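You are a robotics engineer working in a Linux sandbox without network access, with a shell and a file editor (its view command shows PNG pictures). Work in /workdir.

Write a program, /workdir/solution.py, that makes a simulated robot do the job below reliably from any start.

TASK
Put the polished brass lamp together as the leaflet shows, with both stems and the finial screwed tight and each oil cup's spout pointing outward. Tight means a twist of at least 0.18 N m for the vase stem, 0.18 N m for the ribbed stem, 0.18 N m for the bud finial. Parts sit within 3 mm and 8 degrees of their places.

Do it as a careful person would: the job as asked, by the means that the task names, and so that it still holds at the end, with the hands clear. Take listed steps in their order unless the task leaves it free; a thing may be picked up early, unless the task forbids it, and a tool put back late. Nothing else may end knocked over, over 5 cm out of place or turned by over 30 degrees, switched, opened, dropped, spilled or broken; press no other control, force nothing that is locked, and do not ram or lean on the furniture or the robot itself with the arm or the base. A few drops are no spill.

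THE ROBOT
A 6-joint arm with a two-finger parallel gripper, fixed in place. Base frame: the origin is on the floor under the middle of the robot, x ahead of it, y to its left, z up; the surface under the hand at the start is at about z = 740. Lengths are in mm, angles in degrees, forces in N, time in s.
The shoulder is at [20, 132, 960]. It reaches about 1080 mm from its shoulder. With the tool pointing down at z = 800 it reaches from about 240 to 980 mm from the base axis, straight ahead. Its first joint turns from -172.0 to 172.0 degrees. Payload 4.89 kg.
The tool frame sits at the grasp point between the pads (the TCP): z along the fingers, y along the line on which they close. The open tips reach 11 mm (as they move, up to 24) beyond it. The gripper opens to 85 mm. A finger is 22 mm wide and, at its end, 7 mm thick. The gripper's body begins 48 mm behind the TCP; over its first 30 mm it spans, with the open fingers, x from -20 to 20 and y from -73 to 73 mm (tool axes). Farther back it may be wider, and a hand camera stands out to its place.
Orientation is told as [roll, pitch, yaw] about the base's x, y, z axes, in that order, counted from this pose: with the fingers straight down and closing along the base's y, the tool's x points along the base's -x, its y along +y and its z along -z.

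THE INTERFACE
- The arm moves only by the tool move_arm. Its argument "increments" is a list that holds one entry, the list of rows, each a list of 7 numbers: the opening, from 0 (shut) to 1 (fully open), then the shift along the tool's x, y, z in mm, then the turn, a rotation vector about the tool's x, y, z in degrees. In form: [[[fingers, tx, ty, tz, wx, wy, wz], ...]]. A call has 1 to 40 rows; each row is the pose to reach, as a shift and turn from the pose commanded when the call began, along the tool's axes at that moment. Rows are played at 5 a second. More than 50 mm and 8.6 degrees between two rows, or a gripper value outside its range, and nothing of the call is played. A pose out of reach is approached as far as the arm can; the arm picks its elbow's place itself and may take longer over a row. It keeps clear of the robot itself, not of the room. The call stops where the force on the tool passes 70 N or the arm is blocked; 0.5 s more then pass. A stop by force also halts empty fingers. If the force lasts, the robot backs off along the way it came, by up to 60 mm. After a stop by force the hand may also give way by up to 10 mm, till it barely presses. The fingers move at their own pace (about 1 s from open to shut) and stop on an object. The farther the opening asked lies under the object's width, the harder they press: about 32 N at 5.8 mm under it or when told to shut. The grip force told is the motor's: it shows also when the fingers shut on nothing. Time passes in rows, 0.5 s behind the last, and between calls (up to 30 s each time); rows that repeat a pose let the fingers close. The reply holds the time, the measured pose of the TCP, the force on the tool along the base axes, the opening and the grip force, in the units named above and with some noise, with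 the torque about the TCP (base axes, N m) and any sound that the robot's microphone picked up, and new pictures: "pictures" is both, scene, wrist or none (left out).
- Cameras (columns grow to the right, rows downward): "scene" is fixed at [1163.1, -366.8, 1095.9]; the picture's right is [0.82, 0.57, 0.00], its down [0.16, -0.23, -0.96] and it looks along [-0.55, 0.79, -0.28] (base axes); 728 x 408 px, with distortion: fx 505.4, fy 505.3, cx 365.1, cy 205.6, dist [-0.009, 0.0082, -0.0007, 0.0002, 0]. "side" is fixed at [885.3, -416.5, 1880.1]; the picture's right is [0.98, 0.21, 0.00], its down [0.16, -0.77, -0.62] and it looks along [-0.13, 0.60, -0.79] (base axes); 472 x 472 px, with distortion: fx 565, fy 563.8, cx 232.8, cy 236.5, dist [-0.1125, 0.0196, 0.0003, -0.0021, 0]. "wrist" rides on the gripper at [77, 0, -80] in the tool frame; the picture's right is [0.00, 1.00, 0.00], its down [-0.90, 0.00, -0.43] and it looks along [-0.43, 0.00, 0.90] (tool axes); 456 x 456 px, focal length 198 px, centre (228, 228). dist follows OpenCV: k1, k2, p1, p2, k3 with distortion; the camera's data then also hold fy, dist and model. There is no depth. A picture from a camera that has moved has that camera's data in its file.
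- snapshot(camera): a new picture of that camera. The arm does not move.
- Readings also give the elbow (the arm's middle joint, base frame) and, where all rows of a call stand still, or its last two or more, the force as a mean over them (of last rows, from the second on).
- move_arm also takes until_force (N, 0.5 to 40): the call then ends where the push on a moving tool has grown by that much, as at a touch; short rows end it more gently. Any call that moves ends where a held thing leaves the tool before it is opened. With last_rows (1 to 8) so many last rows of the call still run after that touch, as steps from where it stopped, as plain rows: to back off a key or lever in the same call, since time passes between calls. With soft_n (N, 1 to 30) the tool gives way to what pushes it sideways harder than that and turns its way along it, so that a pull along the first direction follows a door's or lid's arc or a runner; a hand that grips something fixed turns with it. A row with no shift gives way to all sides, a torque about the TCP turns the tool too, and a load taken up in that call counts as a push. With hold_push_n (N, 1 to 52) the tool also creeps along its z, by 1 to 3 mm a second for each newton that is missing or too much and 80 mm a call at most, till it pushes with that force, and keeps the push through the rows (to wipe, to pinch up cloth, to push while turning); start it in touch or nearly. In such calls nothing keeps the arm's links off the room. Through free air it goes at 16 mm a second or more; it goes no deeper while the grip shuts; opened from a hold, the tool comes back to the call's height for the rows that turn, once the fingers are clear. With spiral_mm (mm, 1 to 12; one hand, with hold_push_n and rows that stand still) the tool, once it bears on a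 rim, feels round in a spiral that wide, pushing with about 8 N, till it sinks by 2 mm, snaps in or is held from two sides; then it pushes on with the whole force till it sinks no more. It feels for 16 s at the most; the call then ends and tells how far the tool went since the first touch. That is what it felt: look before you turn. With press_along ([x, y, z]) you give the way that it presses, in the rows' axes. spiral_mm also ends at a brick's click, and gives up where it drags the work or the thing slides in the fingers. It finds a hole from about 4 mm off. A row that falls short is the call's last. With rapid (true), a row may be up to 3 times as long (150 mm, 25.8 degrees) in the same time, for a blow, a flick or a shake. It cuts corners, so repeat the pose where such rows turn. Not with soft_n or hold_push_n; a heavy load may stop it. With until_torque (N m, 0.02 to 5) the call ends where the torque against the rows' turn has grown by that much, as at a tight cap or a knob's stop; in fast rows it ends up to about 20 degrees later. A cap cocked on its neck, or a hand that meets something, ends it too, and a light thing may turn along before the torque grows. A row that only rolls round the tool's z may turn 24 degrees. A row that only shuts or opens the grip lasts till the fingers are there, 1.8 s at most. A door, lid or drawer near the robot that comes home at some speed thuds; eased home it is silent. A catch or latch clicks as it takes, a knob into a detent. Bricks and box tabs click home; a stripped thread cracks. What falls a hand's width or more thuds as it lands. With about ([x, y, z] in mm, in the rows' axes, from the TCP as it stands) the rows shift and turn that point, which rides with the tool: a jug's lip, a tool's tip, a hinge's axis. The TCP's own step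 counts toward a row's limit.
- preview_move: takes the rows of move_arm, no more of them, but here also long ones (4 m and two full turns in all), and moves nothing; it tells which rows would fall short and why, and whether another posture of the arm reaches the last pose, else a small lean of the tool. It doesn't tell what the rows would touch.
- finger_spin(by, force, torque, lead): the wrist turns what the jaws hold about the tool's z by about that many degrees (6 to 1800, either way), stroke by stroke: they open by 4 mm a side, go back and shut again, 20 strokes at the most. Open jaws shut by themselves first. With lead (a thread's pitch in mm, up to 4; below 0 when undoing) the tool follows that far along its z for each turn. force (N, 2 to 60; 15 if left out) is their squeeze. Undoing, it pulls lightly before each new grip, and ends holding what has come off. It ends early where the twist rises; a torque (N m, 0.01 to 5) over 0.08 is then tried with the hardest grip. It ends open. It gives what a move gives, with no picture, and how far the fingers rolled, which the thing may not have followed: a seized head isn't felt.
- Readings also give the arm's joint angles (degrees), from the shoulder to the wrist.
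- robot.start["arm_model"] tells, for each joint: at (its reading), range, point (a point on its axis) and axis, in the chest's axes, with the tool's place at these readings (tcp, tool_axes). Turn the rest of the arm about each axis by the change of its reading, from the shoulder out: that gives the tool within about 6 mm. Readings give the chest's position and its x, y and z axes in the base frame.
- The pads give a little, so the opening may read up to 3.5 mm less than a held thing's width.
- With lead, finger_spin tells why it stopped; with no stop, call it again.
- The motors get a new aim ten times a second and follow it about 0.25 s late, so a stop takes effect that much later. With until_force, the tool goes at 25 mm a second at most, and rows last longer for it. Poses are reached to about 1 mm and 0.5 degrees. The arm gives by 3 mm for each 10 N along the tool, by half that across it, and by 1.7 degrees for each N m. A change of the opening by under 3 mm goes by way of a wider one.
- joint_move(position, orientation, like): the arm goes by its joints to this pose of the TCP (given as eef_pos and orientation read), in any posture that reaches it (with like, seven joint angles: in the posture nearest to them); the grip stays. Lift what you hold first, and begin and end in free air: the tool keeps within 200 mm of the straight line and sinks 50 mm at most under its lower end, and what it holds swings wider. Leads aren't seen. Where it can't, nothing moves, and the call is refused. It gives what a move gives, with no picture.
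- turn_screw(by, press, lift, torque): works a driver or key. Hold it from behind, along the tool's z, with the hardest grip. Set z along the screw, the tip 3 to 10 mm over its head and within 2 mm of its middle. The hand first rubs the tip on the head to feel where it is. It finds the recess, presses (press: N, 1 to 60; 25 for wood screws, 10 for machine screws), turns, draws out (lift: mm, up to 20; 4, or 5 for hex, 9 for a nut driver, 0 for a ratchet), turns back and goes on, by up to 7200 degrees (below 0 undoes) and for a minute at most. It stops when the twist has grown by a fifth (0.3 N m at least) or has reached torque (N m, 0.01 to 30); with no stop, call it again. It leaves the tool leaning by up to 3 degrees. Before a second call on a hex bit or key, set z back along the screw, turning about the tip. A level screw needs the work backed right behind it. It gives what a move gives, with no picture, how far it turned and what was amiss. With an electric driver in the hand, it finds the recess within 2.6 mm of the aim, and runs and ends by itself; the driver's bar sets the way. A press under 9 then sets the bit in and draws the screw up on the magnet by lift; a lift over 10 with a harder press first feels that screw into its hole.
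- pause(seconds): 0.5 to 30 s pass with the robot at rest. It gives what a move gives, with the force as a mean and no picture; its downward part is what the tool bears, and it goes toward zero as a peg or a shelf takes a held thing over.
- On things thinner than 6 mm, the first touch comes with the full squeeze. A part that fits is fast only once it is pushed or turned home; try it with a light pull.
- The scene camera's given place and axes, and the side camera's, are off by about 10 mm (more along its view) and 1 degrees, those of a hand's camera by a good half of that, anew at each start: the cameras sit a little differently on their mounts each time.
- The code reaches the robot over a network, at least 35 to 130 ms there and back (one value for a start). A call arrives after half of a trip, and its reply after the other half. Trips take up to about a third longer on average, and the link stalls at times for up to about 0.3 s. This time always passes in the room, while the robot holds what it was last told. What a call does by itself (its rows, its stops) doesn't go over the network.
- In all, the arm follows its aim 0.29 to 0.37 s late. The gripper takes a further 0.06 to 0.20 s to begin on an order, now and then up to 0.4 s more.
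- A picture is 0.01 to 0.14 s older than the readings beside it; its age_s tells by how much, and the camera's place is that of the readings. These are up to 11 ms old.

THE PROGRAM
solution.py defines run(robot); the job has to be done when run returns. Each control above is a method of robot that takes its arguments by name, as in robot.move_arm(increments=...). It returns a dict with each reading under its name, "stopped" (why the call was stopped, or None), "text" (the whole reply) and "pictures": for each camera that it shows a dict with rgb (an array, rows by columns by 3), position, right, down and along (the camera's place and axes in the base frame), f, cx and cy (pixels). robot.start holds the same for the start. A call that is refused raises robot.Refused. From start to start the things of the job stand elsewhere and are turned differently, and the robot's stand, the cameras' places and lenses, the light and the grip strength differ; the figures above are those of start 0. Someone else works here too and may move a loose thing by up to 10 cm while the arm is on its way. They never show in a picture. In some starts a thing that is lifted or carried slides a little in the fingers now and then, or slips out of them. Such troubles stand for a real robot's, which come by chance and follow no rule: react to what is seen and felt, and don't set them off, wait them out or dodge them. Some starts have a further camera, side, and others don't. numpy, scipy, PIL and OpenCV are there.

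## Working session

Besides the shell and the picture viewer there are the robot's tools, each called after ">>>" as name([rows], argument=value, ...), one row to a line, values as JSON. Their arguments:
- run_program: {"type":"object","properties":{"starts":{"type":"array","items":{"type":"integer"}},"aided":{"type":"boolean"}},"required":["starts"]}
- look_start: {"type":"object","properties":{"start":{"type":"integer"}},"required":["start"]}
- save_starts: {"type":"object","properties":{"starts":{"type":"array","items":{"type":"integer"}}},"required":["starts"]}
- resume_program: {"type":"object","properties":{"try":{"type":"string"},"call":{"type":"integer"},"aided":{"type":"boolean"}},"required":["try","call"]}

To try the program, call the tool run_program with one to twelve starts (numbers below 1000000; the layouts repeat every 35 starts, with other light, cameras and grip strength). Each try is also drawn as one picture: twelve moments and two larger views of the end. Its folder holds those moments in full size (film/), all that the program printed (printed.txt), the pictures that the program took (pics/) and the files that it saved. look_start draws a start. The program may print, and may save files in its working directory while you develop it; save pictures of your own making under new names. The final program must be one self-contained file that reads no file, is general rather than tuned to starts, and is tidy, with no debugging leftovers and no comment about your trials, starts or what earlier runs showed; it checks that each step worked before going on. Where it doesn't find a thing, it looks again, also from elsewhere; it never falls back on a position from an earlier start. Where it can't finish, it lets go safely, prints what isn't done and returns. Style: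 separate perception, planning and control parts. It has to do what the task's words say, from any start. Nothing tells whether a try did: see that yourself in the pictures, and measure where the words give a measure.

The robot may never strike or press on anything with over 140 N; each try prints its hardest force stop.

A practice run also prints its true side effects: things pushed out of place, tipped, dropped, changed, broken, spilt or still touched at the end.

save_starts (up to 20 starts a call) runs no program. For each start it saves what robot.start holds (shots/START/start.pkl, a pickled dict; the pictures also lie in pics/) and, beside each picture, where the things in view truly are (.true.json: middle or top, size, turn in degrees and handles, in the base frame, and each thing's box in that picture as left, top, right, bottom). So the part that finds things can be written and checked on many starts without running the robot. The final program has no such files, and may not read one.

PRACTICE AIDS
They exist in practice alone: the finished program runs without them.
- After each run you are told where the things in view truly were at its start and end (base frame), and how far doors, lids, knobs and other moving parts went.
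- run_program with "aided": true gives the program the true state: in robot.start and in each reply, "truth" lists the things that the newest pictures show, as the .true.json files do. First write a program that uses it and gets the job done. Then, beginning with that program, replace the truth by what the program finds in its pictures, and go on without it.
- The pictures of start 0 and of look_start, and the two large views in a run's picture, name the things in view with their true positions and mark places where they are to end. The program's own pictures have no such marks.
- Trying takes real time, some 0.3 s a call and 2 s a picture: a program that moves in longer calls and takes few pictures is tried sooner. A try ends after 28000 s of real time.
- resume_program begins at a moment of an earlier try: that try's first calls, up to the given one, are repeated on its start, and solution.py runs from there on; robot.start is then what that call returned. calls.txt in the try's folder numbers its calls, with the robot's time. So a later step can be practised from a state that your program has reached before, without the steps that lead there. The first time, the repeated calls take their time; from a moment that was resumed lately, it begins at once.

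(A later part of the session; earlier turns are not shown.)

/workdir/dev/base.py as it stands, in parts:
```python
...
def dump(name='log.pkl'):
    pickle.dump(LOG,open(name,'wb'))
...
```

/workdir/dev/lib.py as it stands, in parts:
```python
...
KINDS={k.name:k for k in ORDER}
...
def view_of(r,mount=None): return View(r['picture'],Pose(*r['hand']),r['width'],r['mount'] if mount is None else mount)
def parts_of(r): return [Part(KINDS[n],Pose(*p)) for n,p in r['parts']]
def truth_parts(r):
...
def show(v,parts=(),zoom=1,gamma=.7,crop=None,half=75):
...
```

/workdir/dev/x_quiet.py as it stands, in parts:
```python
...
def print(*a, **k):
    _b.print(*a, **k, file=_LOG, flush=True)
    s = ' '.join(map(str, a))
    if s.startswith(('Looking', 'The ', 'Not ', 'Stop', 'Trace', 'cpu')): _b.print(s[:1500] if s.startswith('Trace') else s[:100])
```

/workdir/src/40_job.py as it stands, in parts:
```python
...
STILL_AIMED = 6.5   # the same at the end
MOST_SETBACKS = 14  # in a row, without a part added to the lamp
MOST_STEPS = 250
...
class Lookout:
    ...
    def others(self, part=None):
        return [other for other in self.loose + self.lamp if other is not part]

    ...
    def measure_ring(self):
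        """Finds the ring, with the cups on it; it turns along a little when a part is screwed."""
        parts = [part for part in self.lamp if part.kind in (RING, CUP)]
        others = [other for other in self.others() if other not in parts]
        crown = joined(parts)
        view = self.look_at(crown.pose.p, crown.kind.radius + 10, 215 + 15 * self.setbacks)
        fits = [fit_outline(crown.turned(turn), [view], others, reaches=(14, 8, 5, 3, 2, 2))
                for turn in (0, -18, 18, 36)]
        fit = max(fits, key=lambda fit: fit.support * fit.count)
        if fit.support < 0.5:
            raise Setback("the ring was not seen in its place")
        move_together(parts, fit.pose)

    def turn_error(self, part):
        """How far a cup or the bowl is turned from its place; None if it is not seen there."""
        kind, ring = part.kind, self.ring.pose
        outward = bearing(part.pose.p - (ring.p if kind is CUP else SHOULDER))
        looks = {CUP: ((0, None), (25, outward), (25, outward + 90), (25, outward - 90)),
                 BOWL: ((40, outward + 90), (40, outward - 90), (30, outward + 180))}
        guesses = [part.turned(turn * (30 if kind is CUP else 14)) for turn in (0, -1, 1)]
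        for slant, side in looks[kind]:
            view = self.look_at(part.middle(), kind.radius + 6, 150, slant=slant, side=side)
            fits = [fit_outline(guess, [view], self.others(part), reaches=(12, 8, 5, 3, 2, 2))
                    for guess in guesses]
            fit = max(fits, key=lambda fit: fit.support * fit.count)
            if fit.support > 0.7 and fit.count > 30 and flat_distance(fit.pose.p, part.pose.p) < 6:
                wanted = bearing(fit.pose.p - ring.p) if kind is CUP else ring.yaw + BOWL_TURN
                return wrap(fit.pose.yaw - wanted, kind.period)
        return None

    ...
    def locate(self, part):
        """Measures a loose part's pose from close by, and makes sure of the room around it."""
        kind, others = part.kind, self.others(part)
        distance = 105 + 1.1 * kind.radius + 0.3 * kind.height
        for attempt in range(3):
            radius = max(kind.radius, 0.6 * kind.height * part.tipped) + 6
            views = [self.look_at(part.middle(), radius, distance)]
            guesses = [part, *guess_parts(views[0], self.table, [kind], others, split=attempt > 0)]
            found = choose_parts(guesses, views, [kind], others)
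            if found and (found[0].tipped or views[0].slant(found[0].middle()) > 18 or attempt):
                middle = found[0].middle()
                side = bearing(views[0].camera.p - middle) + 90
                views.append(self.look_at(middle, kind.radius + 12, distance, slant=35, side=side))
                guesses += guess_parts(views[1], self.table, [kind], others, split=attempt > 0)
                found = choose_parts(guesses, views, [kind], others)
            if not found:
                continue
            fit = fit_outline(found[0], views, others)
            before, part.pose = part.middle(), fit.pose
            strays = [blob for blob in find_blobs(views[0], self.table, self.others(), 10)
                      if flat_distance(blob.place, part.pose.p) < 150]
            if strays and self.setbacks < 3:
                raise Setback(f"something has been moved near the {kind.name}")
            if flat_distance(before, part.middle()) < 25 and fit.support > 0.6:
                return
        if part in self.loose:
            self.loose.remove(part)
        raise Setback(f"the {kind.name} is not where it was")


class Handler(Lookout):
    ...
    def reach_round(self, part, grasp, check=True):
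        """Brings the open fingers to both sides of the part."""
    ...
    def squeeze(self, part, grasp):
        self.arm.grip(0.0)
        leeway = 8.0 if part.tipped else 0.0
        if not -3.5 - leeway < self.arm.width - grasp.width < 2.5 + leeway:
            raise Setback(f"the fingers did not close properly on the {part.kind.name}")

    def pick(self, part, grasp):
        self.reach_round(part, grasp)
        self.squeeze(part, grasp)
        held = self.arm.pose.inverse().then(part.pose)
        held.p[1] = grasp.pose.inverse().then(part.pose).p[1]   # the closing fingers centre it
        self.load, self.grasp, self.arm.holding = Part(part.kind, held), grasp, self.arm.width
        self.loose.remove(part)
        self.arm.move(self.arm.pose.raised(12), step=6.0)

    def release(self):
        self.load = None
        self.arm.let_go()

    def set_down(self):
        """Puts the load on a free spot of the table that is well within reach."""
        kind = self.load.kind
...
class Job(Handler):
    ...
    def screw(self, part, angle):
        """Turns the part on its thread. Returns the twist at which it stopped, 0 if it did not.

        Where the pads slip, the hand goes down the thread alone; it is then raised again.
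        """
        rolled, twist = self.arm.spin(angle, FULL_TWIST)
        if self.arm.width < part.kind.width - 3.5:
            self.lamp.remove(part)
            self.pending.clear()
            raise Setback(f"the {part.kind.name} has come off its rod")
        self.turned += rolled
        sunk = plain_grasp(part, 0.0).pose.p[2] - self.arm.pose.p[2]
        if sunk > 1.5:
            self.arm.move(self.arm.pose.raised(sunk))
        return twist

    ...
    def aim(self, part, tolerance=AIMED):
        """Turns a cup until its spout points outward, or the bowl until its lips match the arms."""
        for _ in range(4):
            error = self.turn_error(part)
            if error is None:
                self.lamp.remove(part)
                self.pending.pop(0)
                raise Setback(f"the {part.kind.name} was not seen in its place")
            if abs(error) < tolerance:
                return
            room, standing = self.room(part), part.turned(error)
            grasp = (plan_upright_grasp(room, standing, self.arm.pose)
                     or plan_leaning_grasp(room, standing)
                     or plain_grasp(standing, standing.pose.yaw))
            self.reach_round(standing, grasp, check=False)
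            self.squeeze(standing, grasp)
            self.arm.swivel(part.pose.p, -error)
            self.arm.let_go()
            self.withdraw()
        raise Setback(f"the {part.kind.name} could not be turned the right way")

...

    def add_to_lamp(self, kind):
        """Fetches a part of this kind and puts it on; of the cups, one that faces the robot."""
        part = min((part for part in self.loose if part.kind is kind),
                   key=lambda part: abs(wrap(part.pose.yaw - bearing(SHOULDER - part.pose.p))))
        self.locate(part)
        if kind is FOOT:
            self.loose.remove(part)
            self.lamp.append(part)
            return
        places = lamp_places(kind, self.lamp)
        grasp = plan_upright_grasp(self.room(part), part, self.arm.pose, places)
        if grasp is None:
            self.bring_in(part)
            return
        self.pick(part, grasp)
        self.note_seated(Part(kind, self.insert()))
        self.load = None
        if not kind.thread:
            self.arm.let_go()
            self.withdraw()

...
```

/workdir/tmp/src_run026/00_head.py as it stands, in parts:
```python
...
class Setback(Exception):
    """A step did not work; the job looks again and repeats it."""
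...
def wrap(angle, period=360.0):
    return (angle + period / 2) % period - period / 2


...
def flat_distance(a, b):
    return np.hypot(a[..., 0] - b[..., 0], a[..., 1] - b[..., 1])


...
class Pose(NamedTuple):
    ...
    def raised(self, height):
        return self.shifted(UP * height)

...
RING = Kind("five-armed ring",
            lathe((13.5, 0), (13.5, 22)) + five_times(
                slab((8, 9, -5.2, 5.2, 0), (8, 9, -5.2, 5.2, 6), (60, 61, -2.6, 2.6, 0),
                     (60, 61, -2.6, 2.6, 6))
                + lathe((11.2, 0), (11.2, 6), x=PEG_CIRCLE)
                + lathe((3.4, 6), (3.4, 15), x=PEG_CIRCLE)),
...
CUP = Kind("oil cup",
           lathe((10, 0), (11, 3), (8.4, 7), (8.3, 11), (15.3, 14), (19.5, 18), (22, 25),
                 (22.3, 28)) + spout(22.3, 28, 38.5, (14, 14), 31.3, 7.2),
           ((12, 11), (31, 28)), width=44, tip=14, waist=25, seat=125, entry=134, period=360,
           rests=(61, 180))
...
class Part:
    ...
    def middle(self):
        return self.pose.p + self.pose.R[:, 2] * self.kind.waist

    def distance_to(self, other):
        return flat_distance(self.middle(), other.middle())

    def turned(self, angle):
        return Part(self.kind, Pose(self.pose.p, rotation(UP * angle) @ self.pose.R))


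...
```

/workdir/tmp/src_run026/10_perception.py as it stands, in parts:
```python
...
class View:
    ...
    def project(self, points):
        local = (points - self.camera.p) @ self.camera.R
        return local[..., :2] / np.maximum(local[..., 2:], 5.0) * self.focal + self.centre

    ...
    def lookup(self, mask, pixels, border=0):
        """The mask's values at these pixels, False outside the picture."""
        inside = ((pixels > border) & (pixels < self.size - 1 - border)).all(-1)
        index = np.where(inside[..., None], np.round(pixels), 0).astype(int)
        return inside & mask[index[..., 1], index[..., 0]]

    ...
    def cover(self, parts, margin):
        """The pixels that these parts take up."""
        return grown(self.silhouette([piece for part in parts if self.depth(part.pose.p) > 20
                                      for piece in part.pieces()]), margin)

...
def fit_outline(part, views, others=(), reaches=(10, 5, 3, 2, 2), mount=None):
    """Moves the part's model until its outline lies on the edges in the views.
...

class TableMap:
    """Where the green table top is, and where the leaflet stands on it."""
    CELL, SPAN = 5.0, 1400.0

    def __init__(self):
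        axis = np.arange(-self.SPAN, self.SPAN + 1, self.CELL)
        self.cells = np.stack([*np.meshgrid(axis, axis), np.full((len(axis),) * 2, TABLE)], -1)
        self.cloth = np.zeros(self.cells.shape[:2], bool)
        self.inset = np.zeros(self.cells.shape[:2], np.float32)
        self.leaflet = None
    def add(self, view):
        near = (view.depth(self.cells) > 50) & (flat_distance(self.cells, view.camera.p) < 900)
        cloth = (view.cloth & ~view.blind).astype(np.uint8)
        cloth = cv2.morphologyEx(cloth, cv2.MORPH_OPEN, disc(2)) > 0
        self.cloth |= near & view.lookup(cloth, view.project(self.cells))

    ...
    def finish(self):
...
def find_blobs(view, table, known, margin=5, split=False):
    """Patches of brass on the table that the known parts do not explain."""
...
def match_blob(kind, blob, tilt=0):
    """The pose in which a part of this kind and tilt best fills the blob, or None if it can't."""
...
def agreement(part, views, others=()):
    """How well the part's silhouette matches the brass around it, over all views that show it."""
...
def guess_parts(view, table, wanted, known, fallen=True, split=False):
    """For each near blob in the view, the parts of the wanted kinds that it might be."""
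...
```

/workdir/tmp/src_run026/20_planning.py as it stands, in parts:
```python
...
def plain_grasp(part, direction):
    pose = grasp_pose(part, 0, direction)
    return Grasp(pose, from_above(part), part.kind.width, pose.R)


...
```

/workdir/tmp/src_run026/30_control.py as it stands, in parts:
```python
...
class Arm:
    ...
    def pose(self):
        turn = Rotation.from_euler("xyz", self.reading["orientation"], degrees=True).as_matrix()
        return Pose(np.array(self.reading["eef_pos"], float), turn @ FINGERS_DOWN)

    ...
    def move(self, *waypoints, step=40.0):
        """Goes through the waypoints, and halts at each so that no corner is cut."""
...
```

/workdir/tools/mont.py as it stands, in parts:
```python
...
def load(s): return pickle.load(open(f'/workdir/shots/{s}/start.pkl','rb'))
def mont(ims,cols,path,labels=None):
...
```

>>> run_program(starts=[1,3,4,11,16,25], aided=true)

```text
start 1: the program ran to its end; ended at 1665 s after 588 calls; force stops 0; side effects: none; picture: runs/033_start1/film.png
truly, at the start (base frame, mm): lamp foot middle [572.0, 558.0, 779.0], turned -37.0 degrees; drip plate middle [253.0, 512.0, 751.0], turned 173.0 degrees; large bead middle [148.0, 772.0, 747.0], turned -103.0 degrees; five-armed ring middle [457.0, 759.0, 751.0], turned 47.0 degrees; oil cup middle [700.0, 616.0, 754.0], turned 37.0 degrees; oil cup middle [716.0, 388.0, 754.0], turned -78.0 degrees; oil cup middle [728.0, 505.0, 754.0], turned -64.0 degrees; oil cup middle [745.0, 224.0, 754.0], turned -4.0 degrees; oil cup middle [441.0, 380.0, 754.0], turned -166.0 degrees; lipped bowl middle [488.0, 281.0, 752.0], turned 30.0 degrees; small bead middle [881.0, 385.0, 746.0], turned 17.0 degrees; vase stem middle [514.0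, 443.0, 781.0], turned -90.0 degrees; ribbed stem middle [376.0, 888.0, 785.0], turned 158.0 degrees; bud finial middle [872.0, 317.0, 761.0], turned 34.0 degrees
truly, at the end (base frame, mm): lamp foot middle [571.0, 556.0, 779.0], turned -42.0 degrees; drip plate middle [571.0, 556.0, 783.0], turned 148.0 degrees; large bead middle [571.0, 556.0, 801.0], turned -156.0 degrees; five-armed ring middle [573.0, 550.0, 870.0], turned 16.0 degrees; oil cup middle [641.0, 553.0, 879.0], turned 90.0 degrees; oil cup middle [513.0, 516.0, 879.0], turned -57.0 degrees; oil cup middle [515.0, 599.0, 879.0], turned -125.0 degrees; oil cup middle [590.0, 488.0, 879.0], turned 14.0 degrees; oil cup middle [595.0, 621.0, 879.0], turned 157.0 degrees; lipped bowl middle [571.0, 555.0, 938.0], turned 18.0 degrees; small bead middle [571.0, 555.0, 956.0], turned 35.0 degrees; vase stem middle [571.0, 555.0, 850.0], turned -118.0 degrees; ribbed stem middle [571.0, 555.0, 926.0], turned 130.0 degrees; bud finial middle [571.0, 555.0, 983.0], turned 24.0 degrees
Looking again: the oil cup is not under the hand
Looking TEST slide vase stem 5.2 -0.1
Looking again: the vase stem did not come to its seat
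The vase stem is screwed down to 0.46 N m.
Looking TEST slide ribbed stem 7.7 -0.6
Looking again: the ribbed stem did not come to its seat
The ribbed stem is screwed down to 0.42 N m.
Looking TEST slide oil cup 8.1 -2.1
Looking again: the oil cup did not come to its seat
Looking TEST slide bud finial 8.3 -1.4
Looking again: the bud finial did not come to its seat
Looking again: the part has slipped in the fingers, or out of them
Looking again: the part has slipped in the fingers, or out of them
The bud finial is screwed down to 0.33 N m.
The lamp is together.
cpu 90 sim 1664.5 setbacks 0

start 3: the program ran to its end; ended at 1557 s after 567 calls; force stops 0; side effects: none; picture: runs/033_start3/film.png
truly, at the start (base frame, mm): lamp foot middle [643.0, 512.0, 779.0], turned -143.0 degrees; drip plate middle [419.0, 540.0, 751.0], turned -46.0 degrees; large bead middle [333.0, 641.0, 747.0], turned 55.0 degrees; five-armed ring middle [549.0, 686.0, 751.0], turned -60.0 degrees; oil cup middle [460.0, 377.0, 754.0], turned -35.0 degrees; oil cup middle [591.0, 149.0, 754.0], turned 71.0 degrees; oil cup middle [809.0, 225.0, 754.0], turned -28.0 degrees; oil cup middle [610.0, 315.0, 754.0], turned 115.0 degrees; oil cup middle [724.0, 29.0, 754.0], turned 2.0 degrees; lipped bowl middle [901.0, 363.0, 752.0], turned 150.0 degrees; small bead middle [763.0, 167.0, 746.0], turned -170.0 degrees; vase stem middle [236.0, 663.0, 781.0], turned -13.0 degrees; ribbed stem middle [371.0, 802.0, 785.0], turned -130.0 degrees; bud finial middle [930.0, 141.0, 761.0], turned -29.0 degrees
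truly, at the end (base frame, mm): lamp foot middle [642.0, 512.0, 779.0], turned -143.0 degrees; drip plate middle [643.0, 512.0, 783.0], turned -56.0 degrees; large bead middle [643.0, 512.0, 801.0], turned 40.0 degrees; five-armed ring middle [636.0, 510.0, 870.0], turned -72.0 degrees; oil cup middle [642.0, 441.0, 879.0], turned 0.0 degrees; oil cup middle [601.0, 569.0, 879.0], turned -144.0 degrees; oil cup middle [575.0, 490.0, 879.0], turned -73.0 degrees; oil cup middle [684.0, 569.0, 879.0], turned 144.0 degrees; oil cup middle [709.0, 490.0, 879.0], turned 71.0 degrees; lipped bowl middle [642.0, 512.0, 938.0], turned 147.0 degrees; small bead middle [642.0, 512.0, 956.0], turned -153.0 degrees; vase stem middle [642.0, 512.0, 850.0], turned -26.0 degrees; ribbed stem middle [642.0, 512.0, 926.0], turned -163.0 degrees; bud finial middle [642.0, 512.0, 983.0], turned -67.0 degrees
Looking again: the part has slipped in the fingers, or out of them
Looking TEST slide vase stem 2.4 -2.1
Looking again: the vase stem did not come to its seat
The vase stem is screwed down to 0.50 N m.
Looking TEST slide ribbed stem 8.5 1.3
Looking again: the ribbed stem did not come to its seat
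The ribbed stem is screwed down to 0.50 N m.
Looking TEST slide oil cup 4.3 0.2
Looking again: the part has slipped in the fingers, or out of them
Looking again: the part has slipped in the fingers, or out of them
Looking TEST slide bud finial 4.7 -2.1
Looking again: the bud finial did not come to its seat
The bud finial is screwed down to 0.50 N m.
The lamp is together.
cpu 101 sim 1557.3 setbacks 0

start 4: the program ran to its end; ended at 1617 s after 618 calls; force stops 0; side effects: none; picture: runs/033_start4/film.png
truly, at the start (base frame, mm): lamp foot middle [655.0, 385.0, 779.0], turned -154.0 degrees; drip plate middle [406.0, 509.0, 751.0], turned -42.0 degrees; large bead middle [488.0, 678.0, 747.0], turned 27.0 degrees; five-armed ring middle [355.0, 796.0, 751.0], turned 125.0 degrees; oil cup middle [774.0, 307.0, 754.0], turned 129.0 degrees; oil cup middle [962.0, 140.0, 754.0], turned 16.0 degrees; oil cup middle [699.0, 96.0, 754.0], turned -105.0 degrees; oil cup middle [751.0, 486.0, 754.0], turned 76.0 degrees; oil cup middle [898.0, 259.0, 754.0], turned 132.0 degrees; lipped bowl middle [519.0, 290.0, 752.0], turned 71.0 degrees; small bead middle [787.0, 178.0, 746.0], turned -36.0 degrees; vase stem middle [244.0, 523.0, 781.0], turned -126.0 degrees; ribbed stem middle [633.0, 886.0, 785.0], turned -145.0 degrees; bud finial middle [850.0, 432.0, 761.0], turned 142.0 degrees
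truly, at the end (base frame, mm): lamp foot middle [655.0, 385.0, 779.0], turned -154.0 degrees; drip plate middle [655.0, 384.0, 783.0], turned -62.0 degrees; large bead middle [656.0, 385.0, 801.0], turned -4.0 degrees; five-armed ring middle [660.0, 383.0, 870.0], turned 71.0 degrees; oil cup middle [587.0, 364.0, 879.0], turned -73.0 degrees; oil cup middle [721.0, 363.0, 879.0], turned 71.0 degrees; oil cup middle [654.0, 314.0, 879.0], turned 0.0 degrees; oil cup middle [613.0, 443.0, 879.0], turned -145.0 degrees; oil cup middle [696.0, 441.0, 879.0], turned 144.0 degrees; lipped bowl middle [655.0, 385.0, 938.0], turned 75.0 degrees; small bead middle [654.0, 385.0, 956.0], turned -17.0 degrees; vase stem middle [655.0, 385.0, 850.0], turned 175.0 degrees; ribbed stem middle [655.0, 385.0, 926.0], turned 176.0 degrees; bud finial middle [655.0, 385.0, 983.0], turned 112.0 degrees
Looking TEST slide vase stem 4.2 -2.4
Looking again: the part has slipped in the fingers, or out of them
The vase stem is screwed down to 0.50 N m.
Looking again: the part has slipped in the fingers, or out of them
Looking again: stopped in row 3: the held thing left the tool; the commanded pose is now the measure
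Looking TEST slide ribbed stem 6.7 0.9
Looking again: the ribbed stem did not come to its seat
The ribbed stem is screwed down to 0.50 N m.
Looking TEST slide oil cup 8.7 -2.0
Looking again: the oil cup did not come to its seat
Looking TEST slide bud finial 4.1 -1.7
Looking again: the bud finial did not come to its seat
The bud finial is screwed down to 0.50 N m.
The lamp is together.
cpu 101 sim 1616.9 setbacks 0

start 11: the program ran to its end; ended at 1481 s after 498 calls; force stops 0; side effects: none; picture: runs/033_start11/film.png
truly, at the start (base frame, mm): lamp foot middle [469.0, 282.0, 779.0], turned 106.0 degrees; drip plate middle [410.0, 541.0, 751.0], turned 55.0 degrees; large bead middle [356.0, 859.0, 747.0], turned 44.0 degrees; five-armed ring middle [546.0, 656.0, 751.0], turned -45.0 degrees; oil cup middle [623.0, 376.0, 754.0], turned 166.0 degrees; oil cup middle [549.0, 429.0, 754.0], turned -43.0 degrees; oil cup middle [929.0, 279.0, 754.0], turned -7.0 degrees; oil cup middle [735.0, 256.0, 754.0], turned -83.0 degrees; oil cup middle [585.0, 170.0, 754.0], turned -172.0 degrees; lipped bowl middle [830.0, 66.0, 752.0], turned -21.0 degrees; small bead middle [725.0, 35.0, 746.0], turned -130.0 degrees; vase stem middle [322.0, 356.0, 781.0], turned -49.0 degrees; ribbed stem middle [286.0, 642.0, 785.0], turned 74.0 degrees; bud finial middle [670.0, 453.0, 761.0], turned 53.0 degrees
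truly, at the end (base frame, mm): lamp foot middle [469.0, 282.0, 779.0], turned 105.0 degrees; drip plate middle [469.0, 282.0, 783.0], turned 25.0 degrees; large bead middle [470.0, 282.0, 801.0], turned 3.0 degrees; five-armed ring middle [462.0, 280.0, 870.0], turned -73.0 degrees; oil cup middle [511.0, 337.0, 879.0], turned 142.0 degrees; oil cup middle [535.0, 258.0, 879.0], turned 70.0 degrees; oil cup middle [467.0, 211.0, 879.0], turned -1.0 degrees; oil cup middle [401.0, 261.0, 879.0], turned -74.0 degrees; oil cup middle [428.0, 339.0, 879.0], turned -145.0 degrees; lipped bowl middle [469.0, 281.0, 938.0], turned 2.0 degrees; small bead middle [468.0, 282.0, 956.0], turned -101.0 degrees; vase stem middle [469.0, 282.0, 850.0], turned -93.0 degrees; ribbed stem middle [469.0, 282.0, 926.0], turned 43.0 degrees; bud finial middle [469.0, 282.0, 983.0], turned -37.0 degrees
Looking again: the drip plate is not under the hand
Looking TEST slide vase stem 4.2 -1.9
Looking again: the part has slipped in the fingers, or out of them
The vase stem is screwed down to 0.50 N m.
Looking TEST slide ribbed stem 5.2 -1.1
Looking again: the ribbed stem did not come to its seat
The ribbed stem is screwed down to 0.50 N m.
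Looking TEST slide oil cup 4.0 1.0
Looking TEST slide bud finial 4.9 0.6
Looking again: the bud finial did not come to its seat
The bud finial is screwed down to 0.40 N m.
The lamp is together.
cpu 90 sim 1481.3 setbacks 0

start 16: the program ran to its end; ended at 3532 s after 1454 calls; force stops 0; side effects: none; picture: runs/033_start16/film.png
truly, at the start (base frame, mm): lamp foot middle [524.0, 574.0, 779.0], turned 2.0 degrees; drip plate middle [246.0, 551.0, 751.0], turned 151.0 degrees; large bead middle [75.0, 670.0, 747.0], turned 8.0 degrees; five-armed ring middle [361.0, 771.0, 751.0], turned 47.0 degrees; oil cup middle [466.0, 280.0, 754.0], turned 173.0 degrees; oil cup middle [574.0, 365.0, 754.0], turned 173.0 degrees; oil cup middle [595.0, 258.0, 754.0], turned 105.0 degrees; oil cup middle [470.0, 168.0, 754.0], turned 62.0 degrees; oil cup middle [747.0, 449.0, 754.0], turned -177.0 degrees; lipped bowl middle [361.0, 429.0, 752.0], turned 93.0 degrees; small bead middle [727.0, 240.0, 746.0], turned 104.0 degrees; vase stem middle [90.0, 757.0, 781.0], turned 37.0 degrees; ribbed stem middle [273.0, 865.0, 785.0], turned 154.0 degrees; bud finial middle [879.0, 255.0, 761.0], turned 34.0 degrees
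truly, at the end (base frame, mm): lamp foot middle [523.0, 576.0, 779.0], turned 1.0 degrees; drip plate middle [523.0, 576.0, 783.0], turned 131.0 degrees; large bead middle [522.0, 576.0, 801.0], turned -37.0 degrees; five-armed ring middle [525.0, 570.0, 870.0], turned 24.0 degrees; oil cup middle [537.0, 645.0, 879.0], turned 167.0 degrees; oil cup middle [462.0, 611.0, 879.0], turned -120.0 degrees; oil cup middle [471.0, 529.0, 879.0], turned -48.0 degrees; oil cup middle [593.0, 584.0, 879.0], turned 96.0 degrees; oil cup middle [547.0, 519.0, 879.0], turned -137.0 degrees; lipped bowl middle [522.0, 575.0, 938.0], turned 97.0 degrees; small bead middle [523.0, 576.0, 956.0], turned 135.0 degrees; vase stem middle [523.0, 576.0, 850.0], turned 25.0 degrees; ribbed stem middle [523.0, 576.0, 926.0], turned 131.0 degrees; bud finial middle [523.0, 576.0, 983.0], turned 13.0 degrees
Looking TEST slide vase stem 2.3 2.5
Looking again: the vase stem did not come to its seat
The vase stem is screwed down to 0.50 N m.
Looking again: the part has slipped in the fingers, or out of them
Looking TEST slide ribbed stem 6.3 0.5
Looking again: the ribbed stem did not come to its seat
The ribbed stem is screwed down to 0.50 N m.
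Looking TEST slide oil cup 7.6 -1.5
Looking again: the oil cup could not be turned the right way
Looking again: the oil cup could not be turned the right way
Looking again: the oil cup could not be turned the right way
Looking again: the oil cup could not be turned the right way
Looking again: the oil cup could not be turned the right way
Looking TEST slide bud finial 4.9 1.6
Looking again: the bud finial did not come to its seat
The bud finial is screwed down to 0.47 N m.
Looking again: the hand met something on its way to the oil cup
Looking again: the oil cup could not be turned the right way
Looking again: the hand met something on its way to the oil cup
Looking again: the oil cup could not be turned the right way
Looking again: the hand met something on its way to the oil cup
Looking again: the hand met something on its way to the oil cup
Looking again: the oil cup could not be turned the right way
Not tightened or not checked: bud finial
cpu 187 sim 3532.1 setbacks 8

start 25: the program ran to its end; ended at 1630 s after 561 calls; force stops 0; side effects: none; picture: runs/033_start25/film.png
truly, at the start (base frame, mm): lamp foot middle [501.0, 488.0, 779.0], turned 42.0 degrees; drip plate middle [332.0, 632.0, 751.0], turned -44.0 degrees; large bead middle [433.0, 933.0, 747.0], turned 20.0 degrees; five-armed ring middle [538.0, 727.0, 751.0], turned -52.0 degrees; oil cup middle [731.0, 428.0, 754.0], turned -75.0 degrees; oil cup middle [590.0, 341.0, 754.0], turned 96.0 degrees; oil cup middle [618.0, 548.0, 754.0], turned -32.0 degrees; oil cup middle [711.0, 597.0, 754.0], turned 129.0 degrees; oil cup middle [981.0, 334.0, 754.0], turned 165.0 degrees; lipped bowl middle [897.0, 413.0, 752.0], turned -31.0 degrees; small bead middle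 [779.0, 237.0, 746.0], turned 65.0 degrees; vase stem middle [219.0, 748.0, 781.0], turned 48.0 degrees; ribbed stem middle [364.0, 459.0, 785.0], turned -14.0 degrees; bud finial middle [848.0, 233.0, 761.0], turned 146.0 degrees
truly, at the end (base frame, mm): lamp foot middle [501.0, 488.0, 779.0], turned 42.0 degrees; drip plate middle [501.0, 487.0, 783.0], turned -67.0 degrees; large bead middle [502.0, 488.0, 801.0], turned -6.0 degrees; five-armed ring middle [496.0, 484.0, 870.0], turned -54.0 degrees; oil cup middle [444.0, 446.0, 879.0], turned -54.0 degrees; oil cup middle [571.0, 487.0, 879.0], turned 91.0 degrees; oil cup middle [522.0, 421.0, 879.0], turned 18.0 degrees; oil cup middle [444.0, 529.0, 879.0], turned -127.0 degrees; oil cup middle [523.0, 554.0, 879.0], turned 161.0 degrees; lipped bowl middle [501.0, 487.0, 938.0], turned 22.0 degrees; small bead middle [500.0, 487.0, 956.0], turned 94.0 degrees; vase stem middle [501.0, 488.0, 850.0], turned 41.0 degrees; ribbed stem middle [501.0, 488.0, 926.0], turned -40.0 degrees; bud finial middle [501.0, 488.0, 983.0], turned 122.0 degrees
Looking again: the drip plate is not under the hand
Looking TEST slide vase stem 2.9 -0.6
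Looking again: the vase stem did not come to its seat
The vase stem is screwed down to 0.50 N m.
Looking TEST slide ribbed stem 9.7 -0.2
Looking again: the ribbed stem did not come to its seat
The ribbed stem is screwed down to 0.50 N m.
Looking TEST slide oil cup 6.4 -2.2
Looking TEST slide bud finial 7.4 2.2
Looking again: the bud finial did not come to its seat
The bud finial is screwed down to 0.42 N m.
The lamp is together.
cpu 93 sim 1629.9 setbacks 0
```

```bash
cd /workdir && grep -n "TEST slide oil" runs/033_start16/log.txt; a=$(grep -n "TEST slide oil" runs/033_start16/log.txt | cut -d: -f1); sed -n "$a,\$p" runs/033_start16/log.txt | grep -v "held w\| IN \[" | sed 's/  */ /g' | cut -c1-150 | grep -n -E "turned|Looking|inserted|grip|located" | head -48
```

```text
127:Looking TEST slide oil cup 7.6 -1.5
1:Looking TEST slide oil cup 7.6 -1.5
3:[822.0] inserted [-1.21 -0.35 6.92] err [ 0.25 -0. 6.92] yaw -0.5
4:[831.7] oil cup turned -1.1 nominal err [1.54 0.33 0. ] yaw 0.4
5:[834.8] located oil cup [747.8 445.75 740. ] support 0.64/159 err [0.56 1.24 0. ] yaw 177.0
6:[850.0] grip w 43.7/44 F 28.7 tilt 0>0 gap 24.7 roll -66 hover support 0.71/164 [-0.65 0.58 0. ]
8:[866.7] inserted [ 1.5 1.35 -0.2 ] err [-0.57 1.09 -0.2 ] yaw 176.3
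9:[891.0] oil cup turned 20.2 nominal err [-2.07 -0.26 0. ] yaw 176.4
10:[905.3] grip w 42.3/44 F 28.3 tilt 0>0 gap 7.0 roll -96 hover support 0.73/111 [1.44 1.73 0. ]
11:[931.1] oil cup turned -29.7 nominal err [-1.56 0.15 0. ] yaw -163.6
12:[951.4] grip w 42.4/44 F 28.4 tilt 0>0 gap 7.0 roll -46 hover support 0.67/109 [1.31 0.86 0. ]
13:[978.9] oil cup turned 21.0 nominal err [-0.88 -0.74 0. ] yaw 164.4
14:[993.5] grip w 43.7/44 F 28.8 tilt 0>0 gap 7.0 roll -97 hover support 0.72/110 [1.27 1.78 0. ]
15:[1017.8] oil cup turned -28.2 nominal err [-1.48 -0.03 0. ] yaw -175.6
16:[1031.6] grip w 43.3/44 F 28.7 tilt 0>0 gap 7.0 roll -48 hover support 0.68/109 [0.73 0.64 0. ]
17:Looking again: the oil cup could not be turned the right way
22:[1091.6] oil cup turned 25.3 nominal err [ 0.2 0.61 -0. ] yaw 159.4
23:[1104.3] grip w 43.6/44 F 28.6 tilt 0>0 gap 7.0 roll -102 hover support 0.73/113 [-0.79 1. 0. ]
24:[1128.2] oil cup turned -25.0 nominal err [-0.12 0.6 -0. ] yaw -175.6
25:[1142.3] grip w 43.3/44 F 29.2 tilt 0>0 gap 7.0 roll -52 hover support 0.67/105 [-0.1 0.46 0. ]
26:[1169.1] oil cup turned 26.7 nominal err [ 0.2 0.61 -0. ] yaw 159.4
27:[1182.0] grip w 43.5/44 F 28.4 tilt 0>0 gap 7.0 roll -103 hover support 0.73/113 [-0.53 0.8 0. ]
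28:[1206.1] oil cup turned -26.2 nominal err [-0.04 0.62 -0. ] yaw -174.6
29:[1221.4] grip w 43.1/44 F 28.2 tilt 0>0 gap 7.0 roll -51 hover support 0.70/107 [0.04 0.66 0. ]
30:Looking again: the oil cup could not be turned the right way
35:[1280.7] oil cup turned 25.9 nominal err [-0.27 0.69 -0. ] yaw 159.4
36:[1293.8] grip w 43.4/44 F 29.1 tilt 0>0 gap 7.0 roll -103 hover support 0.74/115 [0.12 0.89 0. ]
37:[1319.7] oil cup turned -22.5 nominal err [ 0.49 0.7 -0. ] yaw -174.6
38:[1339.2] grip w 42.4/44 F 28.8 tilt 0>0 gap 7.0 roll -54 hover support 0.70/102 [-0.74 0.56 0. ]
39:[1367.8] oil cup turned 23.5 nominal err [-1.03 -0.11 -0. ] yaw 163.4
40:[1380.7] grip w 43.2/44 F 27.9 tilt 0>0 gap 7.0 roll -100 hover support 0.73/114 [0.6 1.2 0. ]
41:[1405.3] oil cup turned -26.1 nominal err [-0.36 -0.26 -0. ] yaw -172.6
42:[1419.5] grip w 42.7/44 F 29.1 tilt 0>0 gap 7.0 roll -51 hover support 0.68/103 [0.04 0.99 0. ]
43:Looking again: the oil cup could not be turned the right way
48:[1482.8] oil cup turned 25.8 nominal err [-0.04 0.31 -0. ] yaw 159.5
49:[1498.3] grip w 43.7/44 F 28.8 tilt 0>0 gap 7.0 roll -103 hover support 0.74/116 [-0.44 0.79 0. ]
50:[1524.4] oil cup turned -24.9 nominal err [-0.29 -0.68 -0. ] yaw -174.5
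51:[1538.9] grip w 43.0/44 F 28.4 tilt 0>0 gap 7.0 roll -52 hover support 0.70/105 [-0.26 1.19 0. ]
52:[1567.7] oil cup turned 21.1 nominal err [-0.92 -0.59 -0. ] yaw 161.5
53:[1582.0] grip w 43.8/44 F 28.5 tilt 0>0 gap 7.0 roll -98 hover support 0.73/115 [0.51 1.58 0. ]
54:[1606.5] oil cup turned -23.5 nominal err [-0.51 -0.76 -0. ] yaw -177.5
55:[1620.4] grip w 43.0/44 F 29.1 tilt 0>0 gap 7.0 roll -53 hover support 0.68/104 [-0.27 1.21 0. ]
56:Looking again: the oil cup could not be turned the right way
67:[1711.9] oil cup turned 23.2 nominal err [-0.72 -0.41 -0. ] yaw 159.6
68:[1731.4] grip w 43.4/44 F 28.8 tilt 0>0 gap 7.0 roll -100 hover support 0.73/116 [0.07 1.23 0. ]
69:[1755.2] oil cup turned -25.7 nominal err [-0.19 1.52 -0. ] yaw -177.4
70:[1773.2] grip w 43.1/44 F 28.6 tilt 0>0 gap 7.0 roll -51 hover support 0.69/103 [-0.48 0.03 0. ]
71:[1802.2] oil cup turned 28.2 nominal err [ 0.22 1.53 -0. ] yaw 158.6
72:[1815.3] grip w 43.1/44 F 28.9 tilt 0>0 gap 7.0 roll -105 hover support 0.73/114 [-0.45 0.22 0. ]
```

```bash
cd /workdir && cat dev/lib.py; grep -n "located oil cup\|oil cup \[7" runs/033_start16/log.txt | cut -c1-140 | head -12; grep -h "located" runs/02[0-6]_*/log.txt runs/03[03]_*/log.txt | grep -v tilt | sed 's/.*located \([a-z-]* [a-z]*\).*support \([0-9.]*\).*/\1 \2/' | awk '$3<0.88{print}' | sort | uniq -c | tr '\n' ';'
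```

```text
import sys,pickle,glob,os
os.chdir('/workdir')
exec(''.join(open(f).read()+'\n' for f in sorted(glob.glob('src/*.py'))))
sys.path.insert(0,'tools'); from mont import *
np.set_printoptions(precision=2,suppress=True,linewidth=200)
KINDS={k.name:k for k in ORDER}
def rundir(n): return glob.glob(f'runs/{int(n):03d}_*')[0]
def recs(n): return pickle.load(open(rundir(n)+'/views.pkl','rb'))
def view_of(r,mount=None): return View(r['picture'],Pose(*r['hand']),r['width'],r['mount'] if mount is None else mount)
def parts_of(r): return [Part(KINDS[n],Pose(*p)) for n,p in r['parts']]
def truth_parts(r):
    out=[]
    for t in r['truth'] or []:
        if t['name'] not in KINDS: continue
        k=KINDS[t['name']]; c=np.array(t['centre'],float)
        yaw=t['yaw']+{'oil cup':-90,'five-armed ring':-90,'lipped bowl':54}.get(k.name,0)
        if k is CUP: c=c-4.5*heading(np.array(float(yaw)))
        if k is RING: c=c-6.3*heading(np.array(float(yaw)))
        out.append(Part(k,Pose.upright(c,yaw,t['foot_top_z'][0]-TABLE)))
    return out
def show(v,parts=(),zoom=1,gamma=.7,crop=None,half=75):
    im=(255*(v.image/255)**gamma).astype(np.uint8)
    if zoom!=1: im=cv2.resize(im,None,fx=zoom,fy=zoom,interpolation=cv2.INTER_CUBIC)
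    for p in parts:
        if v.depth(p.pose.p)<20: continue
        P,N=v.outline(p.pieces())
        for u in np.round((v.project(P)+.5)*zoom-.5).astype(int)[::2 if zoom<2 else 1]:
            if (u>=0).all() and (u<456*zoom).all(): im[u[1],u[0]]=(0,255,255)
    if crop is not None:
        c=np.clip(v.project(crop),half,456-half); a=((c-half)*zoom).astype(int); im=im[a[1]:a[1]+2*half*zoom,a[0]:a[0]+2*half*zoom]
    return im
16:     oil cup [747.04 447.75 740.  ] err [-0.19  3.25  0.  ] yaw -115.1
126:[780.1] located oil cup [464.54 276.5  740.  ] support 1.00/164 err [-0.91  0.96  0.  ] yaw 0.2
143:[834.8] located oil cup [747.8  445.75 740.  ] support 0.64/159 err [0.56 1.24 0.  ] yaw 177.0
229:[2010.8] located oil cup [465.88 171.22 740.  ] support 1.00/163 err [-0.15  1.11  0.  ] yaw 0.6
238:[2064.8] located oil cup [573.34 361.24 740.  ] support 0.99/165 err [-0.11  0.71  0.  ] yaw 0.5
246:[2107.8] located oil cup [590.54 257.97 740.  ] support 1.00/166 err [-0.11  1.13  0.  ] yaw -0.3
      1 bud finial 0.62;      2 bud finial 0.67;      1 bud finial 0.74;      1 bud finial 0.75;      1 five-armed ring 0.70;      1 five-armed ring 0.76;      1 five-armed ring 0.77;      1 five-armed ring 0.82;      1 five-armed ring 0.86;      1 large bead 0.68;      1 lipped bowl 0.78;      1 lipped bowl 0.80;      1 lipped bowl 0.81;      1 lipped bowl 0.82;      1 lipped bowl 0.84;      1 lipped bowl 0.85;      2 lipped bowl 0.86;      1 lipped bowl 0.87;      1 oil cup 0.64;      1 ribbed stem 0.79;
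```

```bash
cd /workdir && cat > tmp/look16.py <<'EOF'
exec(open('/workdir/dev/lib.py').read())
R=pickle.load(open('runs/033_start16/views.pkl','rb'))
ims=[];L=[]
for r in R:
    if 832<r['t']<892:
        v=view_of(r); T=[p for p in truth_parts(r) if p.kind is CUP]
        tgt=np.array([747,447,754.]) if r['t']<860 else np.array([547,515,879.])
        t=min(T,key=lambda p:np.linalg.norm(p.middle()-tgt))
        ims+= [show(v,[],2,crop=t.middle(),half=60)]; L.append(f"{r['t']}")
        if r['t']<836:
            b=(np.dstack([v.brass]*3)*255).astype(np.uint8); c=np.clip(v.project(t.middle()),60,396).astype(int)
            ims.append(cv2.resize(b[c[1]-60:c[1]+60,c[0]-60:c[0]+60],None,fx=2,fy=2)); L.append('brass')
            P=parts_of(r); part=min([p for p in P if p.kind is CUP],key=lambda p:p.distance_to(t)); others=[p for p in P if p is not part]
            print('prior',part.pose.p,part.pose.yaw,'true',t.pose.p,t.pose.yaw)
            for turn in range(0,360,45):
                f=fit_outline(t.turned(turn),[v],others); print(turn,round(f.support,2),f.count,round(wrap(f.pose.yaw-t.pose.yaw)),round(agreement(Part(CUP,f.pose),[v],others),3))
            class Tb:
                def backdrop(s,v): return np.ones((456,456),bool)
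            for bl in find_blobs(v,Tb(),others):
                if flat_distance(bl.place,t.pose.p)<60:
                    print('blob',bl.mask.sum(),bl.whole); m=match_blob(CUP,bl); print(m and wrap(m.pose.yaw-t.pose.yaw))
mont(ims,4,'tmp/a.png',L)
EOF
python tmp/look16.py
```

```text
prior [747.04 447.75 740.  ] -22.052490120061904 true [747.24 444.51 740.  ] 93.00000000000003
0 1.0 163 0 0.967
45 0.67 163 29 0.845
90 0.59 159 94 0.817
135 0.63 158 139 0.831
180 0.64 159 178 0.836
225 0.64 159 -140 0.844
270 0.62 159 -96 0.843
315 0.66 161 -36 0.852
blob 4554 True
-3.000000000000057
```

View /workdir/tmp/a.png

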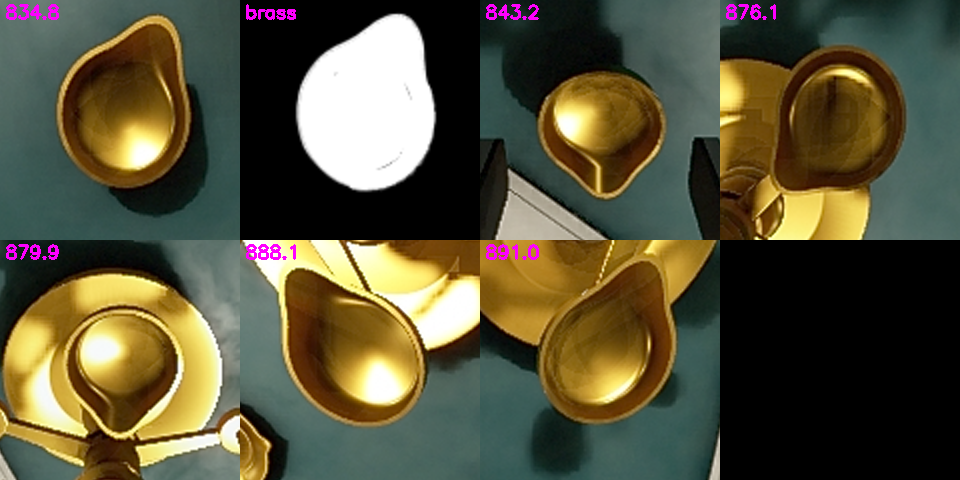

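```bash
cd /workdir && cat > tmp/look16b.py <<'EOF'
exec(open('/workdir/dev/lib.py').read())
R=pickle.load(open('runs/033_start16/views.pkl','rb'))
T=TableMap()
for r in R:
    if 'sweep' in r['stage']: T.add(view_of(r))
    elif T.cloth.any(): break
T.finish(); print(T.leaflet.pose.p,T.leaflet.pose.yaw)
r=[r for r in R if abs(r['t']-834.8)<.05][0]; v=view_of(r)
t=min([p for p in truth_parts(r) if p.kind is CUP],key=lambda p:np.linalg.norm(p.middle()-[747,447,754]))
P=parts_of(r); part=min([p for p in P if p.kind is CUP],key=lambda p:p.distance_to(t)); others=[p for p in P if p is not part]
for bl in find_blobs(v,T,others):
    print('blob',bl.place,bl.mask.sum(),bl.whole); m=match_blob(CUP,bl); print(m and wrap(m.pose.yaw-t.pose.yaw))
for g in guess_parts(v,T,[CUP],others): print(g.pose.p,g.pose.tilt,wrap(g.pose.yaw-t.pose.yaw),agreement(g,[v],others))
im=show(v,others); u=T.backdrop(v)&~v.blind&~v.cover(others,5); im[~u]=im[~u]//2+np.array([80,0,0],np.uint8)
mont([im],1,'tmp/a.png')
EOF
python tmp/look16b.py
```

```text
[647.1  612.35 740.  ] 45.99292729487057
blob [746.33 445.75 754.  ] 3894 True
176.99999999999994
[747.8 445.8 740. ] 8.537736462515939e-07 176.88331654782127 0.8378491913463558
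[735.56 431.58 747.19] 46.01617918566107 -42.61146763015586 0.7983701979045402
[750.96 440.49 770.14] 174.08815347245536 23.88078372795846 0.7379892195922193
```

View /workdir/tmp/a.png

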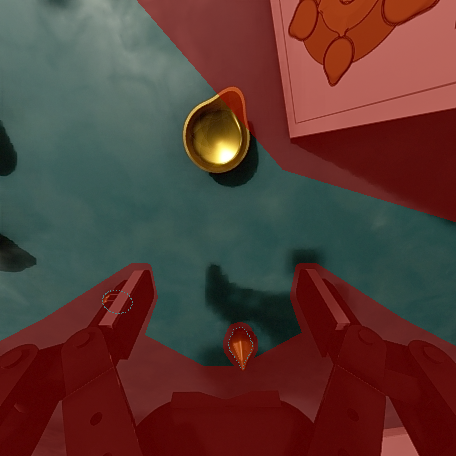

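```bash
cd /workdir && python - <<'EOF'
def sub(p,old,new):
    s=open(p).read(); assert s.count(old)==1,(old,s.count(old)); open(p,'w').write(s.replace(old,new))
P,J='src/10_perception.py','src/40_job.py'
sub(P,'''class TableMap:
''','''def fit_any_turn(part, views, others, reaches):
    """The best of the fits that start from all the ways in which an upright part may be turned."""
    period = 0.0 if part.tipped else part.kind.period
    turns = np.arange(0.0, period, 30.0 if period == 360 else 18.0) if period else [0.0]
    fits = [fit_outline(part.turned(turn), views, others, reaches) for turn in turns]
    return max(fits, key=lambda fit: fit.support * fit.count)


class TableMap:
''')
sub(J,'''        fits = [fit_outline(crown.turned(turn), [view], others, reaches=(14, 8, 5, 3, 2, 2))
                for turn in (0, -18, 18, 36)]
        fit = max(fits, key=lambda fit: fit.support * fit.count)
''','''        fits = [fit_outline(crown.turned(turn), [view], others, reaches=(14, 8, 5, 3, 2, 2))
                for turn in (0, -18, 18, 36)]
        fit = max(fits, key=lambda fit: fit.support * fit.count)
''')
sub(J,'''        guesses = [part.turned(turn * (30 if kind is CUP else 14)) for turn in (0, -1, 1)]
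''','')
sub(J,'''            fits = [fit_outline(guess, [view], self.others(part), reaches=(12, 8, 5, 3, 2, 2))
                    for guess in guesses]
            fit = max(fits, key=lambda fit: fit.support * fit.count)
''','''            fit = fit_any_turn(part, [view], self.others(part), reaches=(12, 8, 5, 3, 2, 2))
''')
sub(J,'''            fit = fit_outline(found[0], views, others)
''','''            fit = fit_any_turn(found[0], views, others, reaches=(10, 5, 3, 2, 2))
''')
sub(J,'''    def pick(self, part, grasp):
        self.reach_round(part, grasp)
        self.squeeze(part, grasp)
        held =''','''    def lift(self, part, grasp):
        held =''')
sub(J,'''        self.loose.remove(part)
        self.arm.move(self.arm.pose.raised(12), step=6.0)
''','''        self.arm.move(self.arm.pose.raised(12), step=6.0)

    def pick(self, part, grasp):
        self.reach_round(part, grasp)
        self.squeeze(part, grasp)
        self.loose.remove(part)
        self.lift(part, grasp)
''')
sub(J,'''MOST_SETBACKS = 14 ''','''MOST_SWIVEL = 45.0  # the hand has no room to turn a cup farther on its peg
MOST_SETBACKS = 14 ''')
sub(J,'''                self.lamp.remove(part)
                self.pending.pop(0)
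                raise Setback(f"the {part.kind.name} was not seen''','''                self.note_gone(part)
                raise Setback(f"the {part.kind.name} was not seen''')
sub(J,'''            self.lamp.remove(part)
            self.pending.clear()
''','''            self.note_gone(part)
''')
sub(J,'''                     or plain_grasp(standing, standing.pose.yaw))
            self.reach_round(standing, grasp, check=False)
            self.squeeze(standing, grasp)
''','''                     or plain_grasp(standing, part.pose.yaw))
            self.reach_round(standing, grasp, check=False)
            self.squeeze(standing, grasp)
            if abs(error) > MOST_SWIVEL:
                self.note_gone(part)
                self.lift(standing, grasp)
                raise Setback(f"the {part.kind.name} faces the wrong way and is taken off again")
''')
sub(J,'''    def add_to_lamp(self, kind):''','''    def note_gone(self, part):
        """Strikes the part that is being worked on from the lamp, with the steps owed to it."""
        self.lamp.remove(part)
        self.pending = [] if part.kind.thread else self.pending[1:]

    def add_to_lamp(self, kind):''')
EOF
cat > tmp/t_turn.py <<'EOF'
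# replay stored views: old vs new locate / turn_error fits against the truth
exec(open('/workdir/dev/lib.py').read())
import collections
from multiprocessing import Pool
def one(d):
    out=[]
    for r in pickle.load(open(d+'/views.pkl','rb')):
        st=r['stage']
        if not r['truth'] or not ('turn_error' in st or ('locate' in st and 'look_at' in st)): continue
        v=view_of(r); P=parts_of(r); T=truth_parts(r); tilts=[t['tilt'] for t in r['truth'] if t['name'] in KINDS]
        on='turn_error' in st
        C=[p for p in P if p.kind.period and (p.pose.p[2]>760)==on and not (on and p.kind is RING) and not p.tipped and v.lookup(~v.blind,v.project(p.middle()),30)]
        if not C: continue
        part=min(C,key=lambda p:np.linalg.norm(p.middle()-v.camera.p))
        if np.linalg.norm(part.middle()-v.camera.p)>230: continue
        TT=[(t,k) for t,k in zip(T,tilts) if t.kind is part.kind and t.distance_to(part)<8]
        if not TT or TT[0][1]>3: continue
        t=TT[0][0]; O=[p for p in P if p is not part]
        if on:
            old=max([fit_outline(part.turned(a*(30 if part.kind is CUP else 14)),[v],O,(12,8,5,3,2,2)) for a in (0,-1,1)],key=lambda f:f.support*f.count)
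            new=fit_any_turn(part,[v],O,(12,8,5,3,2,2))
        else:
            old=fit_outline(part,[v],O); new=fit_any_turn(part,[v],O,(10,5,3,2,2))
        e=lambda f: wrap(f.pose.yaw-t.pose.yaw,part.kind.period)
        out.append((d[5:],r['t'],on,part.kind.name,e(old),old.support,old.count,e(new),new.support,new.count))
    return out
D=sorted(glob.glob('runs/026_*')+glob.glob('runs/030_*')+glob.glob('runs/033_*'))
with Pool(6) as p: A=sum(p.map(one,D),[])
pickle.dump(A,open('tmp/turn.pkl','wb'))
for on in (False,True):
  for n in ('oil cup','lipped bowl','five-armed ring'):
    B=[a for a in A if a[2]==on and a[3]==n]
    if not B: continue
    ok=lambda a,i: a[i+1]>(.7 if on else .6) and a[i+2]>30
    print(on,n,len(B),*[f"| {w}: accepted {sum(ok(a,i) for a in B)} bad {sum(ok(a,i) and abs(a[i])>4 for a in B)}" for w,i in (('old',4),('new',7))])
    for a in [a for a in B if ok(a,7) and abs(a[7])>4][:6]: print('   ',*[round(x,2) if isinstance(x,float) else x for x in a])
EOF
time python tmp/t_turn.py
```

```text
False oil cup 121 | old: accepted 121 bad 3 | new: accepted 121 bad 0
False lipped bowl 26 | old: accepted 26 bad 0 | new: accepted 26 bad 0
False five-armed ring 18 | old: accepted 18 bad 0 | new: accepted 18 bad 0
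True oil cup 253 | old: accepted 173 bad 23 | new: accepted 211 bad 41
    033_start16 876.1 True oil cup 142.46 0.6 90 -57.81 1.0 79
    033_start16 917.9 True oil cup -168.06 0.59 93 -36.91 1.0 81
    033_start16 931.1 True oil cup 168.01 0.71 119 5.46 0.97 109
    033_start16 963.8 True oil cup 131.5 0.6 91 -71.9 1.0 80
    033_start16 978.9 True oil cup -172.97 0.72 110 -13.56 1.0 102
    033_start16 1005.8 True oil cup -177.0 0.6 95 -49.21 1.0 82
True lipped bowl 90 | old: accepted 81 bad 0 | new: accepted 80 bad 1
    026_start32 1352.4 True lipped bowl -0.2 1.0 41 19.97 1.0 46
real	2m44.899s
user	4m12.781s
sys	0m8.584s
```

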